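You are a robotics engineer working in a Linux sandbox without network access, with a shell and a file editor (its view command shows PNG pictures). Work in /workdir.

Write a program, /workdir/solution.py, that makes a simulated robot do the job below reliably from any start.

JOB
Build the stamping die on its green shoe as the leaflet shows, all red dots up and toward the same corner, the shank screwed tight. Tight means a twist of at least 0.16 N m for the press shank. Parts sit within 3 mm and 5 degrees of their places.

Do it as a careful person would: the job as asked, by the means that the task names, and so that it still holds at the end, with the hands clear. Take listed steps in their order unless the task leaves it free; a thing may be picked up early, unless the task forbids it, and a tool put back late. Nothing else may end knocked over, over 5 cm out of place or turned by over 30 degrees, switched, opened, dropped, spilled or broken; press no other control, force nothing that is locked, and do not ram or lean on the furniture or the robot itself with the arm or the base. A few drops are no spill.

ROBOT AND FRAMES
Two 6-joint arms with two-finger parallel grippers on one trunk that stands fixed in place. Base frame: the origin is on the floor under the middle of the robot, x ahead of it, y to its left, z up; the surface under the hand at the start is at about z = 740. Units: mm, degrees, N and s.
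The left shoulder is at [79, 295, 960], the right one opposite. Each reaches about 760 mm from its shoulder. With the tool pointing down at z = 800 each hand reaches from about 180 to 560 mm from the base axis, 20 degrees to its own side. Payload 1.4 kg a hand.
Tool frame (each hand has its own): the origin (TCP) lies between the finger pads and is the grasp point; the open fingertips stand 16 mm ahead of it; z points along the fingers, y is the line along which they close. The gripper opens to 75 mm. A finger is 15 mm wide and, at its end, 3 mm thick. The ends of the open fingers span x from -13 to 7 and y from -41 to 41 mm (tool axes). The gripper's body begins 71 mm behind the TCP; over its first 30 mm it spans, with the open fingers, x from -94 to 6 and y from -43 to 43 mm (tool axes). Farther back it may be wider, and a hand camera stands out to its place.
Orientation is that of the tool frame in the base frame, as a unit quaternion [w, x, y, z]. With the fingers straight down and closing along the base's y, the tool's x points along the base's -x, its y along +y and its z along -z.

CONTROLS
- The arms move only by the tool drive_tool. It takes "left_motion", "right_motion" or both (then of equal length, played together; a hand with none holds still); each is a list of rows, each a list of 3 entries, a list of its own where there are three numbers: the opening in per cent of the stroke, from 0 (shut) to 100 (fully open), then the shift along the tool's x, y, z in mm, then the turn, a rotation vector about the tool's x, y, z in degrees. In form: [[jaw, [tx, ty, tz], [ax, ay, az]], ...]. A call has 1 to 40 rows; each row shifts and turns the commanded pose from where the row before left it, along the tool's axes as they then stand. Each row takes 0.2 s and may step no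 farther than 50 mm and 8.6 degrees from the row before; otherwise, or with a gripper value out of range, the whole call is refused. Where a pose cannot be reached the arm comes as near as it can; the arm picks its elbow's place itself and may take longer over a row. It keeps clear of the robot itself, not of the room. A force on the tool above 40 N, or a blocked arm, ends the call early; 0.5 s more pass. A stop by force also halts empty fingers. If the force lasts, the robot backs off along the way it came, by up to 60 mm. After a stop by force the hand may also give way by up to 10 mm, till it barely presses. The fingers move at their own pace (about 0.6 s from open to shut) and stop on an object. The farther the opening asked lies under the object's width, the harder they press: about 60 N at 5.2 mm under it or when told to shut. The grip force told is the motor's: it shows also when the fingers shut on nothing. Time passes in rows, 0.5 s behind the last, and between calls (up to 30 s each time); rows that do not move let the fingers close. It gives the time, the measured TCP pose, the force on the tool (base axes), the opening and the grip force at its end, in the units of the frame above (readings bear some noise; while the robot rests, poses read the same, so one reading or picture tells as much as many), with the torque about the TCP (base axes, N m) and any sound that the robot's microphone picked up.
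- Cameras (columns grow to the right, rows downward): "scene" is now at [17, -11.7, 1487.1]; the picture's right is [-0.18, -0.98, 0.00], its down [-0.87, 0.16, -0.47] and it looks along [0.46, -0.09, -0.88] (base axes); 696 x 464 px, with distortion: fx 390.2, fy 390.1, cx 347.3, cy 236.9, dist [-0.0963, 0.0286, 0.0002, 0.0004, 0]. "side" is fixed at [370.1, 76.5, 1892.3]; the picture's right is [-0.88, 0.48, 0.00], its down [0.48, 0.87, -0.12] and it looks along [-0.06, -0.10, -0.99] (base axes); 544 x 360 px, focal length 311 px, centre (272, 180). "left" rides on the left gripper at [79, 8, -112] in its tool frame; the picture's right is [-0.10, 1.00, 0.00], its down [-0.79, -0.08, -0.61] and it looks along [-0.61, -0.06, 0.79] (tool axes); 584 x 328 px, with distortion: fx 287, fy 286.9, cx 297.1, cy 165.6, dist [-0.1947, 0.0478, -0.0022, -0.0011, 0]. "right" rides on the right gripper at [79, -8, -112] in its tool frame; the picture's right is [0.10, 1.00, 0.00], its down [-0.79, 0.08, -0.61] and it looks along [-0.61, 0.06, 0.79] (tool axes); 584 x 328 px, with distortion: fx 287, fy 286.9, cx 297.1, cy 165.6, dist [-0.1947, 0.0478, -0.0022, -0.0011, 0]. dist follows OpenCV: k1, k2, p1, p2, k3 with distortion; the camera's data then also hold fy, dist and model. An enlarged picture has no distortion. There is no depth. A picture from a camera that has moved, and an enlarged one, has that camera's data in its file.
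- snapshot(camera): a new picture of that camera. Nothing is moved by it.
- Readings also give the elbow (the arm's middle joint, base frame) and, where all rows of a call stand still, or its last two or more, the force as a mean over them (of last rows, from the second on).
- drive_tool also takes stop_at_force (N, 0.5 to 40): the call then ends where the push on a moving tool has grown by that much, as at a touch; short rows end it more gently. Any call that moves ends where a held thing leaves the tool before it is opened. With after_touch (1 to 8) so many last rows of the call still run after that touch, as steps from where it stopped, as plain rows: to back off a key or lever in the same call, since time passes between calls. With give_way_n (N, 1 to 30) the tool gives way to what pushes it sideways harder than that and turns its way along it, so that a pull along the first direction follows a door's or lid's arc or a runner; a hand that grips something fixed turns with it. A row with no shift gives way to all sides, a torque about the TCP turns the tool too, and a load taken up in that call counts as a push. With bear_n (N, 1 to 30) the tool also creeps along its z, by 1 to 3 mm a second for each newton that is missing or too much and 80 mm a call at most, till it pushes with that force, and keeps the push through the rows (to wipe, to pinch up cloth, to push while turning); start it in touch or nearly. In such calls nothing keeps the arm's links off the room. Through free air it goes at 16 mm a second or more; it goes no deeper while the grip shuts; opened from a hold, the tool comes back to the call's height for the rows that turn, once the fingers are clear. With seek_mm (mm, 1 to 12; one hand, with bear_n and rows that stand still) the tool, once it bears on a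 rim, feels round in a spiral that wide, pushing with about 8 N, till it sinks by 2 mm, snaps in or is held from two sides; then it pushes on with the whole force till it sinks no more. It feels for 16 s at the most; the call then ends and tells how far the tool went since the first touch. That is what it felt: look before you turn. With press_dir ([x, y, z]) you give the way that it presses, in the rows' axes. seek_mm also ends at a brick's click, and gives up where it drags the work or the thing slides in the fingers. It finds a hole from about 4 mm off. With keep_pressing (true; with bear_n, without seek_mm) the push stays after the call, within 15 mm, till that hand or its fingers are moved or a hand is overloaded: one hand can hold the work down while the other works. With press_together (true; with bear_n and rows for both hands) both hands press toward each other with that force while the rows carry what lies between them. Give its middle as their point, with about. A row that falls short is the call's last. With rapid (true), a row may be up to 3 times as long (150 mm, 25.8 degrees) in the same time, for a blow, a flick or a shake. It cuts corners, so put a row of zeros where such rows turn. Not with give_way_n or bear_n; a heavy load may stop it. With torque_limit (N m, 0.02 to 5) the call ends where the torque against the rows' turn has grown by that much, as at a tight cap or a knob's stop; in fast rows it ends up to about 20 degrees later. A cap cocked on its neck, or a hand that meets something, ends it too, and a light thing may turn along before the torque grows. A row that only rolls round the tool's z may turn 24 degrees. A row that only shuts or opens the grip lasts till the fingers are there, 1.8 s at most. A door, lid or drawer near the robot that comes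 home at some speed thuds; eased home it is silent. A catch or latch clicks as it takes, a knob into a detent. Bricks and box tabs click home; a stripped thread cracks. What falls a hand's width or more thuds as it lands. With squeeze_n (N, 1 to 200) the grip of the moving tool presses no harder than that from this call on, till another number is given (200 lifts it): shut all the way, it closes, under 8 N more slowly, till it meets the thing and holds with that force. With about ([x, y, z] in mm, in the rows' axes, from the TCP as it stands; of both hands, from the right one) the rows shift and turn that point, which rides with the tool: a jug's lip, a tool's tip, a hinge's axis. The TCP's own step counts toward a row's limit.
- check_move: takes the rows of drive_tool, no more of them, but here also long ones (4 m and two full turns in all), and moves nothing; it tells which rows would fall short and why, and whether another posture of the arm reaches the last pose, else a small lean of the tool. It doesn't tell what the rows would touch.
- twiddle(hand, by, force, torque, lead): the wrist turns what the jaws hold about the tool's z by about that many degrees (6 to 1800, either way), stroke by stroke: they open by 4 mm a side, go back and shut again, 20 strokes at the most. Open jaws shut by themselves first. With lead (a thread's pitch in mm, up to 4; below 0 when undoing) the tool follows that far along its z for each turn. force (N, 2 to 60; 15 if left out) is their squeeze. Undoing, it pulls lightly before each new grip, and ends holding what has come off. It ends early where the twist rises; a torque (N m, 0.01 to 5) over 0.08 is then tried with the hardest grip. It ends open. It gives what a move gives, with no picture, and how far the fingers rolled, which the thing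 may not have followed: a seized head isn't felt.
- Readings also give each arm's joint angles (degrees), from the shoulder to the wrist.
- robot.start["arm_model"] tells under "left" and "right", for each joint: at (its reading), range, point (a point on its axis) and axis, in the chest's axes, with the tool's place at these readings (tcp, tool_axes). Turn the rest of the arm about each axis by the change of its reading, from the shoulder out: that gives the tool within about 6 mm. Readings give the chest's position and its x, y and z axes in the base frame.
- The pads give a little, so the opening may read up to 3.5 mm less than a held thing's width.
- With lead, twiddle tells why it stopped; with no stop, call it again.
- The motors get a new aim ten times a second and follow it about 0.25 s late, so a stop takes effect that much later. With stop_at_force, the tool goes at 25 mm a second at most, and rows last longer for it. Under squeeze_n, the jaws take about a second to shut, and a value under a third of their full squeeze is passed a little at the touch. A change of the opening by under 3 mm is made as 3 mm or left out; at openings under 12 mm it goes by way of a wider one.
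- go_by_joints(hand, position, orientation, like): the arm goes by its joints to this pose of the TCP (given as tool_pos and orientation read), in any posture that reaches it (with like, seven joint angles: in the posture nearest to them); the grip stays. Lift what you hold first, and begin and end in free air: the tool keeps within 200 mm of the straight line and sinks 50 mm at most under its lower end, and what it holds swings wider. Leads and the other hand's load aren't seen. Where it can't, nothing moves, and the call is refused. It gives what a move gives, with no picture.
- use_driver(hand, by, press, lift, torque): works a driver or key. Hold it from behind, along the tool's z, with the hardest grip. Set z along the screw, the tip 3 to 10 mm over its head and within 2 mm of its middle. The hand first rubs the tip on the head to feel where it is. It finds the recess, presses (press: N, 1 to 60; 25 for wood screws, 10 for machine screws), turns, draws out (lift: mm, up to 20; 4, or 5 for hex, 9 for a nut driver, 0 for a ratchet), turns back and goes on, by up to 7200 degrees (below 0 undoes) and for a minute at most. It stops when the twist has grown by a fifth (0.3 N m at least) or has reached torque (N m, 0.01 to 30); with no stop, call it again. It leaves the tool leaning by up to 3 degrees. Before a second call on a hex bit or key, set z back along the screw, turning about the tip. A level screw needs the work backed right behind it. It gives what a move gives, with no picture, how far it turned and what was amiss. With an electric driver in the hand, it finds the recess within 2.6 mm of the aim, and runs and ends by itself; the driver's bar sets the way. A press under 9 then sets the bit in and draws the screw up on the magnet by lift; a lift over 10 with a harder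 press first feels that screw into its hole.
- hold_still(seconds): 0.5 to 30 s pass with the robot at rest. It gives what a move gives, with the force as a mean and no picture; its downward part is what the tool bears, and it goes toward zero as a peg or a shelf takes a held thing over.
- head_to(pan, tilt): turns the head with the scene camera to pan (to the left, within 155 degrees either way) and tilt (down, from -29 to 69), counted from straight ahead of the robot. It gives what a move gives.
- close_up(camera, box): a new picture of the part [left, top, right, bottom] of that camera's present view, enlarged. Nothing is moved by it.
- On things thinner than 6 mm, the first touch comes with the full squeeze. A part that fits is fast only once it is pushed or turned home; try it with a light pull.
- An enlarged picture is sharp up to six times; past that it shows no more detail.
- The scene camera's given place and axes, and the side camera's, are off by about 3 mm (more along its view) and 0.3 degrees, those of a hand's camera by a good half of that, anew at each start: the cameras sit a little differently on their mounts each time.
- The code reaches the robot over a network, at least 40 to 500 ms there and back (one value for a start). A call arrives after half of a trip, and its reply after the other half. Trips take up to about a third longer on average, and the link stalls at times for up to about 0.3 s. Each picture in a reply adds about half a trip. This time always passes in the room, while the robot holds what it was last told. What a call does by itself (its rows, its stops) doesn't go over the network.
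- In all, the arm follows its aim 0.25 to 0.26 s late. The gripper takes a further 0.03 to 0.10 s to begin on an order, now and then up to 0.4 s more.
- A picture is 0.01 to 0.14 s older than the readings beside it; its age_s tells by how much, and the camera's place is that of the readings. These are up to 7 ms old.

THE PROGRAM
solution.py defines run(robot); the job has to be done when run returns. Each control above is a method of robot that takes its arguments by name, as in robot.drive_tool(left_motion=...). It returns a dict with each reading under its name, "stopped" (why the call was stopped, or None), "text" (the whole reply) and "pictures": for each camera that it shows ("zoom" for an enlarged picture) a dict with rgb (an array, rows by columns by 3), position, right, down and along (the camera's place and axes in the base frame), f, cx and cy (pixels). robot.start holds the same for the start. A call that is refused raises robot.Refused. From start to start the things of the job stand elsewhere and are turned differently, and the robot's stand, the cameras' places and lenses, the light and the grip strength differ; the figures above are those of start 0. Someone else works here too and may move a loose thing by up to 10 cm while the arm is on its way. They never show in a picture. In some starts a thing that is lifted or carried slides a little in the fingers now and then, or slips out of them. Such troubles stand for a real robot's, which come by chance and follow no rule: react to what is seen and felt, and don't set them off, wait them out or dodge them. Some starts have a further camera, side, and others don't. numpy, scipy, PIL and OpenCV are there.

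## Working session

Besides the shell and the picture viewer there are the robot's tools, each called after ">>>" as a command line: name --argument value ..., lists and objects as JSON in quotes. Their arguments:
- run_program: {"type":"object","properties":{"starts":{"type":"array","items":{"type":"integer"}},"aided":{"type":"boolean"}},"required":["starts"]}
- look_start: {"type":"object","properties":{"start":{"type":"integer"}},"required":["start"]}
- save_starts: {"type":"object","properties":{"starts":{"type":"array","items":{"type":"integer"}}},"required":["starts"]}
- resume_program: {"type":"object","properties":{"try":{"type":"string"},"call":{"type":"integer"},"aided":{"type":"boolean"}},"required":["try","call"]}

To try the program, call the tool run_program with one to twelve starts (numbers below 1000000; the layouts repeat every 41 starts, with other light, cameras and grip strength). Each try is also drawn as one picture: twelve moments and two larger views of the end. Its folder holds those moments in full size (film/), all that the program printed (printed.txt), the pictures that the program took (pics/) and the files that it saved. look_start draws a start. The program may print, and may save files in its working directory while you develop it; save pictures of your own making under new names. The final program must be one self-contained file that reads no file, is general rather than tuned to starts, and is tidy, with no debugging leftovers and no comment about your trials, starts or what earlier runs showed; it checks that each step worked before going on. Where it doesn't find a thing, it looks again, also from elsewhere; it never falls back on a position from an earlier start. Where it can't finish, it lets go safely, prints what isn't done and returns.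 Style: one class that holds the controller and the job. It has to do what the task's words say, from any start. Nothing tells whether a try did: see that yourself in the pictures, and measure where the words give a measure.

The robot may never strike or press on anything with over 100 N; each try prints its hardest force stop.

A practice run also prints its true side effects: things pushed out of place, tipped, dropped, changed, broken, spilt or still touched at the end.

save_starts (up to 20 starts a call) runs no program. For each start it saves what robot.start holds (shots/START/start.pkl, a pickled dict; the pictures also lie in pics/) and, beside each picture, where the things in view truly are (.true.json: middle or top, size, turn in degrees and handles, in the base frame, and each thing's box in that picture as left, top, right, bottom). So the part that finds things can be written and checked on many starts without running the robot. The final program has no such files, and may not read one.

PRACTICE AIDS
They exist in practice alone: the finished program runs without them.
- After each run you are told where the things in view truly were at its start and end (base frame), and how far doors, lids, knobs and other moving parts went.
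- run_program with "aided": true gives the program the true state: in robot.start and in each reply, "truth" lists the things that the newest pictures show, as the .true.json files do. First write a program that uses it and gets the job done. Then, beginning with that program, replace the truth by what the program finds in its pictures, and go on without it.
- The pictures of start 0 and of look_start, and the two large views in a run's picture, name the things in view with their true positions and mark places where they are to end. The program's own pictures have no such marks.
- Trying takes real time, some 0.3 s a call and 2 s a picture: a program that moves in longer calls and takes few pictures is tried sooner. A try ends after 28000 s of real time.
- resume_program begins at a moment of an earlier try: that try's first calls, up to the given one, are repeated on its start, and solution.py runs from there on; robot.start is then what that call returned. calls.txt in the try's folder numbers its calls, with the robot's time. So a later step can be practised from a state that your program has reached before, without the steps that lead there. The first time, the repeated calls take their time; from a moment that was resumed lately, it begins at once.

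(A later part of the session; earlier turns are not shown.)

```bash
cd /workdir && cat solution.py && cat c4.py && cat kin.py && ls runs shots shots/0 && cat shots/0/pics/*scene*.true.json | head -80
```

```text
import sys,time
sys.path.insert(0,'/workdir')
from dev import *
import sol
def joint_move(d,arm,q1):
    h=arm.name; q0,_=arm.inverse(tool(d.r,h))
    T0,T1=arm.forward(q0),arm.forward(q1)
    n=int(max(2,np.abs(q1-q0).max()/np.radians(5),np.linalg.norm(T0[:3,3]-T1[:3,3])/25))+1
    Ts=arm.forward(np.linspace(q0,q1,n+1)); rows=[]
    for A,B in zip(Ts,Ts[1:]): rows+=d.rows(h,A,B,45,8)
    for i in range(0,len(rows),40):
        d.r=d.robot.drive_tool(**{h+'_motion':rows[i:i+40]})
        if d.r['stopped']: print('stopped',d.r['stopped']); break
def run(robot):
    t0=time.time()
    d=Dev(robot); truth=robot.start['truth']; arms={h:sol.Arm(h,robot.start) for h in('left','right')}
    pickle.dump(robot.start,open('start.pkl','wb'))
    park={h:np.radians([85*a.side,-10,25,70,0,0]) for h,a in arms.items()}
    for h,a in arms.items(): joint_move(d,a,park[h])
    r=robot.snapshot(camera='scene'); p=r['pictures']['scene']; d.keep('all','scene',p); truth=r['truth']
    pickle.dump(truth,open('truth.pkl','wb'))
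    t1=time.time()
    for y0,y1 in((-780,-100),(-250,430)):
        u=project(p,[[x,y,z] for x in(170,800) for y in(y0,y1) for z in(740,800)]); lo=np.maximum(u.min(0),0); hi=np.minimum(u.max(0),[696,464])
        d.zoom('scene',[*lo,*hi],'half')
    for t in truth:
        if t['name'] in('guide pillar','round punch'): continue
        u=project(p,t['centre'])[0]; w=58 if t['name']!='leaflet' else 170
        d.zoom('scene',[max(0,u[0]-w),max(0,u[1]-w*2/3),min(696,u[0]+w),min(464,u[1]+w*2/3)],t['name'])
    print('zooms',len(d.log),time.time()-t1)
    rng=np.random.default_rng(0)
    for h,a in arms.items():
        big=[t for t in truth if max(t['size'][:2])>60 and t['name'] not in('leaflet','tool block')]; k=0
        joint_move(d,a,np.radians([0,0,15,70,0,0]))
        for it in range(4000):
            t=big[rng.integers(len(big))]; c=np.array(t['centre'])
            T=down(c+[0,0,0],yaw=rng.uniform(-180,180),tilt=rng.uniform(-30,25),lean=rng.uniform(-10,10))
            T[:3,3]-=T[:3,:3]@np.array([-.3,0,.95])*rng.uniform(140,170)
            q,room=a.inverse(T)
            if room<6 or T[2,3]<890 or T[0,3]>560 or T[0,3]<260 or (T@[79,0,-112,1])[0]<200 and (T@[79,0,-112,1])[2]<950: continue
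            joint_move(d,a,q); d.zoom(h,[80,0,510,240],t['name']); k+=1
            if k==(14 if h=='right' else 6): break
        joint_move(d,a,np.radians([0,0,15,70,0,0])); joint_move(d,a,park[h])
    d.save(); print('real',time.time()-t0)
from off import *
from scipy.optimize import least_squares
def fshape(d,gap):
    s=Shape(2)
    for sd in(-1,1):
        P=lambda x,y,z:(x,sd*(gap/2+y),z)
        s.line(P(4,0,d[0]),P(-4,0,d[0]))
        s.line(P(d[1],0,12),P(d[2],0,-6)); s.line(P(d[2],0,-6),P(d[3],0,-36))
        s.line(P(6,d[4],11),P(6,d[5],-9)); s.line(P(6,d[6],-15),P(6,d[7],-50))
    return s
data=[]
for n in range(20):
    s=pickle.load(open(f'shots/{n}/start.pkl','rb'))
    for h in('left','right'):
        p=dict(s['pictures'][h]); K=np.array([[p['f'],0,p['cx']],[0,p['fy'],p['cy']],[0,0,1]]); K2=np.array([[450,0,292],[0,450,120],[0,0,1.]])
        p['rgb']=cv2.undistort(p['rgb'],K,np.array(p['dist']),None,K2); p.update(f=450,cx=292,cy=120)
        data.append([(n,h),p,inv(dev.tool(s,h))@cam_pose(p),s[h+'_finger_gap']])
B=pickle.load(open('runs/005_start0/log.pkl','rb'))
for i in(8,9,10,11): data.append([(0,'right'),B[i][2],inv(dev.tool(B[i][3],'right'))@cam_pose(B[i][2]),B[i][3]['right_finger_gap']])
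d=np.array([14,-6,-21.5,-41,3,7,8.5,22.]); keys=sorted({x[0] for x in data}); m=np.zeros((len(keys),3))
for it in range(4):
    obs=[]
    for key,p,M,gap in data:
        cam=Frame(moved(M,np.r_[m[keys.index(key)],0,0,0]),cov=spread(2,.01)); v=View(p,cam,[]); b=Frame(np.eye(4),shape=fshape(d,gap))
        if it<2: v.search([b],cam); m[keys.index(key)]=cam.T[:3,3]-M[:3,3]
        seen=v.visible_edges([b]); u,n,_=v.samples(seen,[]); o,w=v.edges_near(u,n,4 if it<2 else 3); j=(w*np.exp(-(o/4)**2)).argmax(1); r=np.arange(len(j))
        obs.append((seen[b],u+o[r,j][:,None]*n,n,w[r,j]))
    def res(x):
        out=[]; sh={}
        for (key,p,M,gap),(i,u,n,w) in zip(data,obs):
            if gap not in sh: sh[gap]=fshape(x[:8],gap).edges[:,:3]
            k=keys.index(key); C=apply(inv(M),sh[gap][i]-x[8+3*k:11+3*k]); out.append(w*((p['f']*C[:,:2]/C[:,2:]+[p['cx'],p['cy']]-u)*n).sum(1))
        return np.concatenate(out+[x[8:]*.5])
    n0=len(fshape(d,75).edges)
    old=Shape.line
    cnt={}
    def line(self,a,b,radii=(0,0)):
        a,b=np.array(a,float),np.array(b,float); self.k=getattr(self,'k',-1)+1; n=cnt.setdefault(self.k,max(2,round(norm(b-a)/self.spacing)))
        s=(np.arange(n)[:,None]+.5)/n; self.edges=np.vstack([self.edges,np.c_[a+s*(b-a),np.zeros((n,4))]])
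    Shape.line=line; fshape(d,75)
    o=least_squares(res,np.r_[d,m.ravel()],loss='soft_l1',f_scale=.6,max_nfev=6); Shape.line=old
    d=o.x[:8]; m=o.x[8:].reshape(-1,3); print(d,np.median(abs(o.fun)),m.mean(0),m.std(0))
print(m[:8].T)
ims=[]
for key,p,M,gap in (data[2],data[-2]):
    v=View(p,Frame(moved(M,np.r_[m[keys.index(key)],0,0,0])),[]); ims.append(draw(v,[Frame(np.eye(4),shape=fshape(d,gap))],1.5))
mont(ims,'v/a.png')
import numpy as np
from scipy.spatial.transform import Rotation as Rot
def rot(v): return Rot.from_rotvec(v).as_matrix()
def pose(R=np.eye(3),p=(0,0,0)):
    T=np.eye(4);T[:3,:3]=R;T[:3,3]=p;return T
def inv(T): return pose(T[:3,:3].T,-T[:3,:3].T@T[:3,3])
def quat_pose(q,p): return pose(Rot.from_quat([q[1],q[2],q[3],q[0]]).as_matrix(),p)
class Arm:
    def __init__(s,m,chest):
        k=[0,1,3,4,5,6]
        s.q0=np.radians(np.array(m['at'])[k]); s.lim=np.radians(np.array(m['range'])[k])
        s.pt=np.array(m['point'])[k]@chest[:3,:3].T+chest[:3,3]
        s.ax=np.array(m['axis'])[k]@chest[:3,:3].T; s.ax/=np.linalg.norm(s.ax,axis=1)[:,None]
        U,_,V=np.linalg.svd(np.array(m['tool_axes']).T)
        s.T0=chest@pose(U@V,m['tcp'])
    def chain(s,q):
        T=np.eye(4);out=[]
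        for i in range(6):
            R=rot(s.ax[i]*(q[i]-s.q0[i])); T=T@pose(R,s.pt[i]-R@s.pt[i]); out.append(T)
        return out
    def fk(s,q): return s.chain(q)[-1]@s.T0
    def jac(s,q):
        C=s.chain(q);T=C[-1]@s.T0;J=np.zeros((6,6))
        for i in range(6):
            a=C[i][:3,:3]@s.ax[i];p=C[i][:3,:3]@s.pt[i]+C[i][:3,3]
            J[:3,i]=np.cross(a,T[:3,3]-p);J[3:,i]=a
        return T,J
    def ik(s,Tg,q):
        q=np.array(q,float)
        for it in range(60):
            T,J=s.jac(q)
            e=np.r_[Tg[:3,3]-T[:3,3],200*Rot.from_matrix(Tg[:3,:3]@T[:3,:3].T).as_rotvec()]
            if np.abs(e).max()<1e-3: break
            J[3:]*=200
            d=np.linalg.solve(J.T@J+np.eye(6)*4,J.T@e); d*=min(1,0.4/np.abs(d).max())
            q=np.clip(q+d,s.lim[:,0],s.lim[:,1])
        return q,np.linalg.norm(e)
runs:
001_start0
003_start0
004_start0
005_start0
006_start1
006_start13
006_start4
006_start6

shots:
0
1
10
11
12
13
14
15
16
17
18
19
2
3
4
5
6
7
8
9

shots/0:
pics
start.pkl
{"time_s": 0.0, "things": [{"name": "die shoe", "centre": [306.0, -85.0, 756.0], "size": [170.0, 100.0, 33.0], "yaw": 54.0, "tilt": 0, "foot_top_z": [740.0, 773.0], "box": [307, 238, 405, 317]}, {"name": "die insert", "centre": [354.0, 97.0, 750.0], "size": [64.0, 40.0, 20.0], "yaw": 30.0, "tilt": 0, "foot_top_z": [740.0, 760.0], "box": [246, 252, 281, 289]}, {"name": "guide pillar", "centre": [560.0, -239.0, 802.0], "size": [16.0, 16.0, 112.0], "yaw": -103.0, "tilt": 0, "foot_top_z": [746.0, 858.0], "box": [396, 133, 408, 164]}, {"name": "strip guide", "centre": [252.0, 52.0, 747.0], "size": [68.0, 14.0, 14.0], "yaw": 18.0, "tilt": 0, "foot_top_z": [740.0, 754.0], "box": [281, 298, 303, 333]}, {"name": "die spring", "centre": [450.0, -140.0, 756.0], "size": [29.0, 28.0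, 32.0], "yaw": 105.0, "tilt": 0, "foot_top_z": [740.0, 772.0], "box": [361, 202, 374, 220]}, {"name": "guide pillar", "centre": [550.0, -288.0, 802.0], "size": [16.0, 16.0, 112.0], "yaw": -103.0, "tilt": 0, "foot_top_z": [746.0, 858.0], "box": [417, 133, 431, 165]}, {"name": "strip guide", "centre": [446.0, -66.0, 747.0], "size": [68.0, 14.0, 14.0], "yaw": 59.0, "tilt": 0, "foot_top_z": [740.0, 754.0], "box": [318, 212, 350, 229]}, {"name": "die spring", "centre": [389.0, -240.0, 756.0], "size": [29.0, 28.0, 32.0], "yaw": 155.0, "tilt": 0, "foot_top_z": [740.0, 772.0], "box": [411, 219, 426, 237]}, {"name": "stripper plate", "centre": [265.0, 204.0, 744.0], "size": [152.0, 56.0, 8.0], "yaw": 96.0, "tilt": 0, "foot_top_z": [740.0, 748.0], "box": [174, 298, 256, 349]}, {"name": "punch plate", "centre": [475.0, 334.0, 746.0], "size": [152.0, 56.0, 12.0], "yaw": 6.0, "tilt": 0, "foot_top_z": [740.0, 752.0], "box": [138, 219, 168, 275]}, {"name": "round punch", "centre": [539.0, -337.0, 775.0], "size": [13.0, 13.0, 59.0], "yaw": -103.0, "tilt": 0, "foot_top_z": [746.0, 805.0], "box": [441, 151, 448, 165]}, {"name": "square punch", "centre": [291.0, -362.0, 769.0], "size": [27.0, 30.0, 59.0], "yaw": -162.0, "tilt": 0, "foot_top_z": [740.0, 799.0], "box": [478, 241, 504, 268]}, {"name": "top plate", "centre": [463.0, 106.0, 749.0], "size": [152.0, 56.0, 18.0], "yaw": -76.0, "tilt": 0, "foot_top_z": [740.0, 758.0], "box": [217, 202, 293, 251]}, {"name": "press shank", "centre": [426.0, -509.0, 753.0], "size": [28.0, 28.0, 47.0], "yaw": -123.0, "tilt": 92, "foot_top_z": [733.0, 774.0], "box": [519, 185, 534, 205]}, {"name": "shank rest", "centre": [380.0, -390.0, 745.0], "size": [40.0, 38.0, 10.0], "yaw": -90.0, "tilt": 0, "foot_top_z": [740.0, 750.0], "box": [475, 214, 494, 232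]}, {"name": "tool block", "centre": [544.0, -313.0, 755.0], "size": [210.0, 56.0, 30.0], "yaw": -103.0, "tilt": 0, "foot_top_z": [740.0, 770.0], "box": [385, 152, 478, 182]}]}
```

View /workdir/start0/pics/000_scene.png

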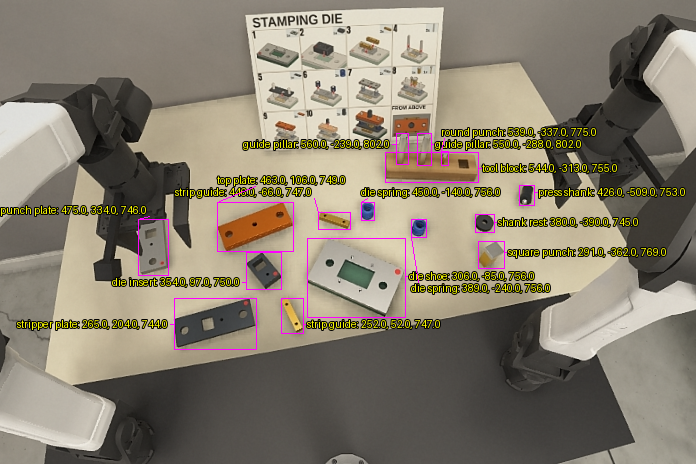

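```bash
cd /workdir && ls runs/001_start0/pics runs/003_start0/pics v | head -80; python3 -c "
import pickle
for n in (1,4,6,13):
    L=pickle.load(open(f'runs/006_start{n}/log.pkl','rb'))
    print(n,[(t,c,p['rgb'].shape[:2],round(p['f'])) for t,c,p,r in L][:20])
print(L[0][3])
"
```

```text
runs/001_start0/pics:
000_left.json
000_left.png
000_right.json
000_right.png
000_scene.json
000_scene.png
000_side.json
000_side.png
001_zoom.json
001_zoom.png
002_zoom.json
002_zoom.png
003_zoom.json
003_zoom.png
004_zoom.json
004_zoom.png
005_zoom.json
005_zoom.png
006_zoom.json
006_zoom.png
007_zoom.json
007_zoom.png
008_zoom.json
008_zoom.png
009_zoom.json
009_zoom.png

runs/003_start0/pics:
000_left.json
000_left.png
000_right.json
000_right.png
000_scene.json
000_scene.png
000_side.json
000_side.png
065_right.json
065_right.png
066_zoom.json
066_zoom.png

v:
a.png
b.png
m0.png
m1.png
1 [('all', 'scene', (464, 696), 295), ('half', 'scene', (460, 696), 614), ('half', 'scene', (460, 696), 642), ('die shoe', 'scene', (460, 696), 1726), ('die insert', 'scene', (460, 696), 1730), ('strip guide', 'scene', (460, 696), 1722), ('die spring', 'scene', (460, 696), 1650), ('strip guide', 'scene', (460, 696), 1681), ('die spring', 'scene', (460, 696), 1636), ('stripper plate', 'scene', (460, 696), 1728), ('punch plate', 'scene', (460, 696), 1695), ('square punch', 'scene', (460, 696), 1670), ('top plate', 'scene', (460, 696), 1734), ('press shank', 'scene', (460, 696), 1659), ('shank rest', 'scene', (460, 696), 1634), ('punch plate', 'left', (327, 584), 324), ('top plate', 'left', (327, 584), 324), ('strip guide', 'left', (327, 584), 324), ('stripper plate', 'left', (327, 584), 324), ('punch plate', 'left', (327, 584), 324)]
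4 [('all', 'scene', (464, 696), 300), ('half', 'scene', (460, 696), 548), ('half', 'scene', (460, 696), 433), ('die shoe', 'scene', (460, 696), 1743), ('die insert', 'scene', (460, 696), 1762), ('strip guide', 'scene', (460, 696), 1756), ('die spring', 'scene', (460, 696), 1751), ('strip guide', 'scene', (460, 696), 1743), ('die spring', 'scene', (460, 696), 1742), ('stripper plate', 'scene', (460, 696), 1745), ('punch plate', 'scene', (460, 696), 1780), ('square punch', 'scene', (460, 696), 1662), ('top plate', 'scene', (460, 696), 1720), ('press shank', 'scene', (460, 696), 1736), ('shank rest', 'scene', (460, 696), 1684), ('stripper plate', 'left', (327, 584), 324), ('stripper plate', 'left', (327, 584), 324), ('punch plate', 'left', (327, 584), 324), ('stripper plate', 'left', (327, 584), 324), ('strip guide', 'left', (327, 584), 324)]
6 [('all', 'scene', (464, 696), 329), ('half', 'scene', (460, 696), 554), ('half', 'scene', (460, 696), 460), ('die shoe', 'scene', (460, 696), 1942), ('die insert', 'scene', (460, 696), 1894), ('strip guide', 'scene', (460, 696), 1949), ('die spring', 'scene', (460, 696), 1942), ('strip guide', 'scene', (460, 696), 1920), ('die spring', 'scene', (460, 696), 1842), ('stripper plate', 'scene', (460, 696), 1905), ('punch plate', 'scene', (460, 696), 1876), ('square punch', 'scene', (460, 696), 1851), ('top plate', 'scene', (460, 696), 1914), ('press shank', 'scene', (460, 696), 1892), ('shank rest', 'scene', (460, 696), 1849), ('tool block', 'scene', (460, 696), 1871), ('punch plate', 'left', (327, 584), 324), ('strip guide', 'left', (327, 584), 324), ('punch plate', 'left', (327, 584), 324), ('stripper plate', 'left', (327, 584), 324)]
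13 [('all', 'scene', (464, 696), 296), ('half', 'scene', (460, 696), 613), ('half', 'scene', (460, 696), 596), ('die shoe', 'scene', (460, 696), 1723), ('die insert', 'scene', (460, 696), 1711), ('strip guide', 'scene', (460, 696), 1717), ('die spring', 'scene', (460, 696), 1752), ('strip guide', 'scene', (460, 696), 1750), ('die spring', 'scene', (460, 696), 1711), ('stripper plate', 'scene', (460, 696), 1672), ('punch plate', 'scene', (460, 696), 1717), ('square punch', 'scene', (460, 696), 1655), ('top plate', 'scene', (460, 696), 1730), ('press shank', 'scene', (460, 696), 1628), ('shank rest', 'scene', (460, 696), 1681), ('top plate', 'left', (327, 584), 324), ('top plate', 'left', (327, 584), 324), ('top plate', 'left', (327, 584), 324), ('top plate', 'left', (327, 584), 324), ('strip guide', 'left', (327, 584), 324)]
{'stopped': None, 'text': "t: 10.6\nleft_tool_pos: [77.5, 502.6, 971.5]\nleft_orientation: [0.03, -0.676, 0.736, 0.03]\nleft_wrist_force: [0.9, -1.6, -0.2]\nleft_wrist_torque: [0.02, -0.01, -0.02]\nleft_finger_gap: 75.0\nleft_gripper_force: 0.1\nleft_joint angles: [-84.9, -9.9, 0.0, 114.9, 70.1, 90.2, 0.2]\nleft_elbow: [58.1, 275.0, 1219.9]\nright_tool_pos: [76.7, -503.2, 972.9]\nright_orientation: [0.031, 0.676, 0.736, -0.03]\nright_wrist_force: [0.2, -1.3, 0.2]\nright_wrist_torque: [0.0, 0.03, 0.0]\nright_finger_gap: 75.0\nright_gripper_force: 0.1\nright_joint angles: [-85.1, -9.9, 0.0, 114.6, 70.4, 90.1, 0.0]\nright_elbow: [58.0, -275.2, 1219.9]\nright joints allow a turn about the tool's z of: [130.0, -130.0]\nchest position: [-0.1, 0.0, 960.1]\nchest axes: [[1.0, 0.0, 0.0], [0.0, 1.0, 0.0], [0.0, 0.0, 1.0]]\nhead pan, tilt: [-5.2, 66.4]", 't': 10.6, 'left_tool_pos': [77.5, 502.6, 971.5], 'left_orientation': [0.03, -0.676, 0.736, 0.03], 'left_wrist_force':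 [0.9, -1.6, -0.2], 'left_wrist_torque': [0.02, -0.01, -0.02], 'left_finger_gap': 75.0, 'left_gripper_force': 0.1, 'left_joint angles': [-84.9, -9.9, 0.0, 114.9, 70.1, 90.2, 0.2], 'left_elbow': [58.1, 275.0, 1219.9], 'right_tool_pos': [76.7, -503.2, 972.9], 'right_orientation': [0.031, 0.676, 0.736, -0.03], 'right_wrist_force': [0.2, -1.3, 0.2], 'right_wrist_torque': [0.0, 0.03, 0.0], 'right_finger_gap': 75.0, 'right_gripper_force': 0.1, 'right_joint angles': [-85.1, -9.9, 0.0, 114.6, 70.4, 90.1, 0.0], 'right_elbow': [58.0, -275.2, 1219.9], "right joints allow a turn about the tool's z of": [130.0, -130.0], 'chest position': [-0.1, 0.0, 960.1], 'chest axes': [[1.0, 0.0, 0.0], [0.0, 1.0, 0.0], [0.0, 0.0, 1.0]], 'head pan, tilt': [-5.2, 66.4], 'truth': [{'name': 'die shoe', 'centre': [451.0, -103.0, 756.0], 'size': [170.0, 100.0, 33.0], 'yaw': -122.0, 'tilt': 0, 'foot_top_z': [740.0, 773.0]}, {'name': 'die insert', 'centre': [206.0, -158.0, 750.0], 'size': [64.0, 40.0, 20.0], 'yaw': -64.0, 'tilt': 0, 'foot_top_z': [740.0, 760.0]}, {'name': 'guide pillar', 'centre': [469.0, -249.0, 802.0], 'size': [16.0, 16.0, 112.0], 'yaw': -96.0, 'tilt': 0, 'foot_top_z': [746.0, 858.0]}, {'name': 'strip guide', 'centre': [324.0, -203.0, 747.0], 'size': [68.0, 14.0, 14.0], 'yaw': 62.0, 'tilt': 0, 'foot_top_z': [740.0, 754.0]}, {'name': 'die spring', 'centre': [290.0, -109.0, 756.0], 'size': [29.0, 28.0, 32.0], 'yaw': -108.0, 'tilt': 0, 'foot_top_z': [740.0, 772.0]}, {'name': 'guide pillar', 'centre': [464.0, -299.0, 802.0], 'size': [16.0, 16.0, 112.0], 'yaw': -96.0, 'tilt': 0, 'foot_top_z': [746.0, 858.0]}, {'name': 'strip guide', 'centre': [347.0, 46.0, 747.0], 'size': [68.0, 14.0, 14.0], 'yaw': -92.0, 'tilt': 0, 'foot_top_z': [740.0, 754.0]}, {'name': 'die spring', 'centre': [180.0, -254.0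, 756.0], 'size': [29.0, 28.0, 32.0], 'yaw': -78.0, 'tilt': 0, 'foot_top_z': [740.0, 772.0]}, {'name': 'stripper plate', 'centre': [229.0, 289.0, 744.0], 'size': [152.0, 56.0, 8.0], 'yaw': -125.0, 'tilt': 0, 'foot_top_z': [740.0, 748.0]}, {'name': 'punch plate', 'centre': [222.0, 68.0, 746.0], 'size': [152.0, 56.0, 12.0], 'yaw': 69.0, 'tilt': 0, 'foot_top_z': [740.0, 752.0]}, {'name': 'round punch', 'centre': [460.0, -349.0, 775.0], 'size': [13.0, 13.0, 59.0], 'yaw': -96.0, 'tilt': 0, 'foot_top_z': [746.0, 805.0]}, {'name': 'square punch', 'centre': [642.0, -316.0, 769.0], 'size': [27.0, 30.0, 59.0], 'yaw': 42.0, 'tilt': 0, 'foot_top_z': [740.0, 799.0]}, {'name': 'top plate', 'centre': [446.0, 143.0, 749.0], 'size': [152.0, 56.0, 18.0], 'yaw': -88.0, 'tilt': 0, 'foot_top_z': [740.0, 758.0]}, {'name': 'press shank', 'centre': [533.0, -497.0, 753.0], 'size': [28.0, 28.0, 47.0], 'yaw': -74.0, 'tilt': 92, 'foot_top_z': [733.0, 774.0]}, {'name': 'shank rest', 'centre': [330.0, -390.0, 745.0], 'size': [40.0, 38.0, 10.0], 'yaw': -90.0, 'tilt': 0, 'foot_top_z': [740.0, 750.0]}]}
```

```bash
cd /workdir && python3 -c "
import cv2,json
for i in range(1,10):
    im=cv2.imread(f'runs/001_start0/pics/{i:03d}_zoom.png'); print(i,im.shape, json.load(open(f'runs/001_start0/pics/{i:03d}_zoom.json'))['f'])
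"; cat runs/001_start0/calls.txt | cut -c1-200
```

```text
1 (460, 696, 3) 997.2
2 (460, 696, 3) 1763.9
3 (460, 696, 3) 1768.7
4 (460, 696, 3) 1916.7
5 (460, 696, 3) 1920.5
6 (460, 696, 3) 1979.6
7 (460, 696, 3) 2321.1
8 (460, 696, 3) 1745.3
9 (460, 696, 3) 1049.3
1 0.1 s close_up
2 0.4 s close_up
3 0.5 s close_up
4 0.6 s close_up
5 0.8 s close_up
6 0.9 s close_up
7 1.0 s close_up
8 1.1 s close_up
9 1.2 s close_up
```

View /workdir/runs/001_start0/pics/001_zoom.png

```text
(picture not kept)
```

```bash
cd /workdir && cat c3.py | head -60; python3 - <<'E'
import pickle,numpy as np
for n in range(20):
    import json,glob
    t=json.load(open(glob.glob(f'shots/{n}/pics/*scene*.true.json')[0]))['things']
    d={x['name']:x for x in t}
    def f(k):
        if k not in d: return '   -   '
        c=d[k]['centre']; return f"({c[0]:.0f},{c[1]:.0f}) r{np.hypot(c[0]-60,c[1]+300):.0f} y{d[k]['yaw']:.0f}"
    print(n,'shoe',f('die shoe'),'| block',f('tool block'),'| rest',f('shank rest'),'| shank',f('press shank'),'| leaf',f('leaflet'))
E
```

```text
from off import *
from scipy.optimize import least_squares
exec(open('c2.py').read().split('for (run,h)')[0])
for (run,h),D in out.items():
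    if h=='left': continue
    a=Arm(h,s); Q=[a.inverse(T)[0] for T,_,_ in D]; G=[grav(a,q) for q in Q]
    S=np.sign(np.diff([np.radians([0,0,15,70,0,0])]+Q,axis=0))
    for model in('o','ob','os','oB','oM','oBM','osb','oBMk','oBMks'):
        def res(x):
            r=[]
            for q,g,sg,(_,Tt,sup) in zip(Q,G,S,D):
                dq=x[:6]*DEG+(x[6:12]*g*DEG*.3 if 'k' in model else 0)+(x[18:24]*sg*DEG if 'b' in model else 0)+(x[24:30]*np.sin(q)*DEG if 's' in model else 0); T=a.forward(q+dq)
                if 'M' in model: T=T@pose(x[12:15],rot(x[15:18]*DEG))
                if 'B' in model: T=pose(a.base+x[30:33])@pose(R=rot(x[33:36]*DEG))@pose(-a.base)@T
                e=offset(T,Tt); r.append(np.r_[e[:3],e[3:]/DEG*4]*(sup>.65))
            return np.r_[np.concatenate(r),x*.1]
        o=least_squares(res,np.zeros(36)); r=o.fun[:6*len(D)].reshape(-1,6); x=o.x
        print(run,model.ljust(6),'rms',np.sqrt((r**2).mean(0))/[1,1,1,4,4,4],x[:6],*[x[i:i+6] for k,i in(('k',6),('M',12),('b',18),('s',24),('B',30)) if k in model and len(model)<4])
0 shoe (306,-85) r327 y54 | block (544,-313) r484 y-103 | rest (380,-390) r332 y-90 | shank (426,-509) r421 y-123 | leaf    -   
1 shoe (535,-143) r500 y57 | block (520,-421) r476 y-82 | rest (430,-440) r396 y-90 | shank (611,-327) r552 y-119 | leaf    -   
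2 shoe (283,-262) r226 y-3 | block (409,-468) r387 y-88 | rest (330,-540) r361 y-90 | shank (577,-455) r540 y38 | leaf    -   
3 shoe (434,-140) r407 y100 | block (441,-526) r443 y-92 | rest    -    | shank (374,-670) r485 y53 | leaf (671,-254) r613 y-89
4 shoe (450,-304) r390 y-95 | block (501,-582) r523 y-90 | rest (430,-590) r470 y-90 | shank (565,-389) r513 y-115 | leaf    -   
5 shoe (426,-267) r367 y96 | block    -    | rest (380,-590) r432 y-90 | shank (465,-405) r418 y-30 | leaf    -   
6 shoe (429,-268) r370 y171 | block (423,-557) r445 y-92 | rest (330,-590) r396 y-90 | shank (424,-397) r377 y40 | leaf    -   
7 shoe (353,-205) r308 y-87 | block (493,-465) r463 y-92 | rest (330,-540) r361 y-90 | shank (317,-352) r262 y-84 | leaf    -   
8 shoe (428,-135) r403 y-42 | block (461,-446) r427 y-89 | rest (380,-490) r372 y-90 | shank (579,-225) r524 y129 | leaf    -   
9 shoe (417,-205) r369 y-6 | block (470,-433) r431 y-92 | rest (380,-440) r349 y-90 | shank (231,-259) r176 y150 | leaf    -   
10 shoe (387,-126) r370 y-75 | block (506,-399) r457 y-90 | rest (380,-440) r349 y-90 | shank (350,-310) r290 y91 | leaf    -   
11 shoe (467,-161) r430 y-176 | block (562,-534) r554 y-85 | rest (480,-540) r484 y-90 | shank (667,-538) r652 y-83 | leaf    -   
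12 shoe (404,-183) r363 y-123 | block (540,-379) r486 y-88 | rest (430,-490) r416 y-90 | shank (607,-547) r600 y-31 | leaf    -   
13 shoe (451,-103) r438 y-122 | block (462,-324) r403 y-96 | rest (330,-390) r285 y-90 | shank (533,-497) r512 y-74 | leaf    -   
14 shoe (264,-346) r209 y-12 | block (427,-489) r413 y-93 | rest (330,-490) r330 y-90 | shank (199,-497) r241 y130 | leaf    -   
15 shoe (466,-327) r407 y-99 | block (546,-551) r547 y-85 | rest (380,-590) r432 y-90 | shank (356,-369) r304 y150 | leaf    -   
16 shoe (537,-174) r493 y-87 | block (497,-406) r450 y-89 | rest (430,-440) r396 y-90 | shank (679,-327) r620 y15 | leaf    -   
17 shoe (474,-255) r416 y-16 | block (501,-508) r488 y-93 | rest (380,-540) r400 y-90 | shank (629,-475) r595 y-158 | leaf    -   
18 shoe (397,-183) r357 y16 | block (470,-512) r462 y-82 | rest (380,-540) r400 y-90 | shank (336,-383) r288 y47 | leaf    -   
19 shoe (432,-211) r382 y28 | block (578,-512) r560 y-92 | rest (430,-540) r441 y-90 | shank (478,-475) r453 y47 | leaf    -   
```

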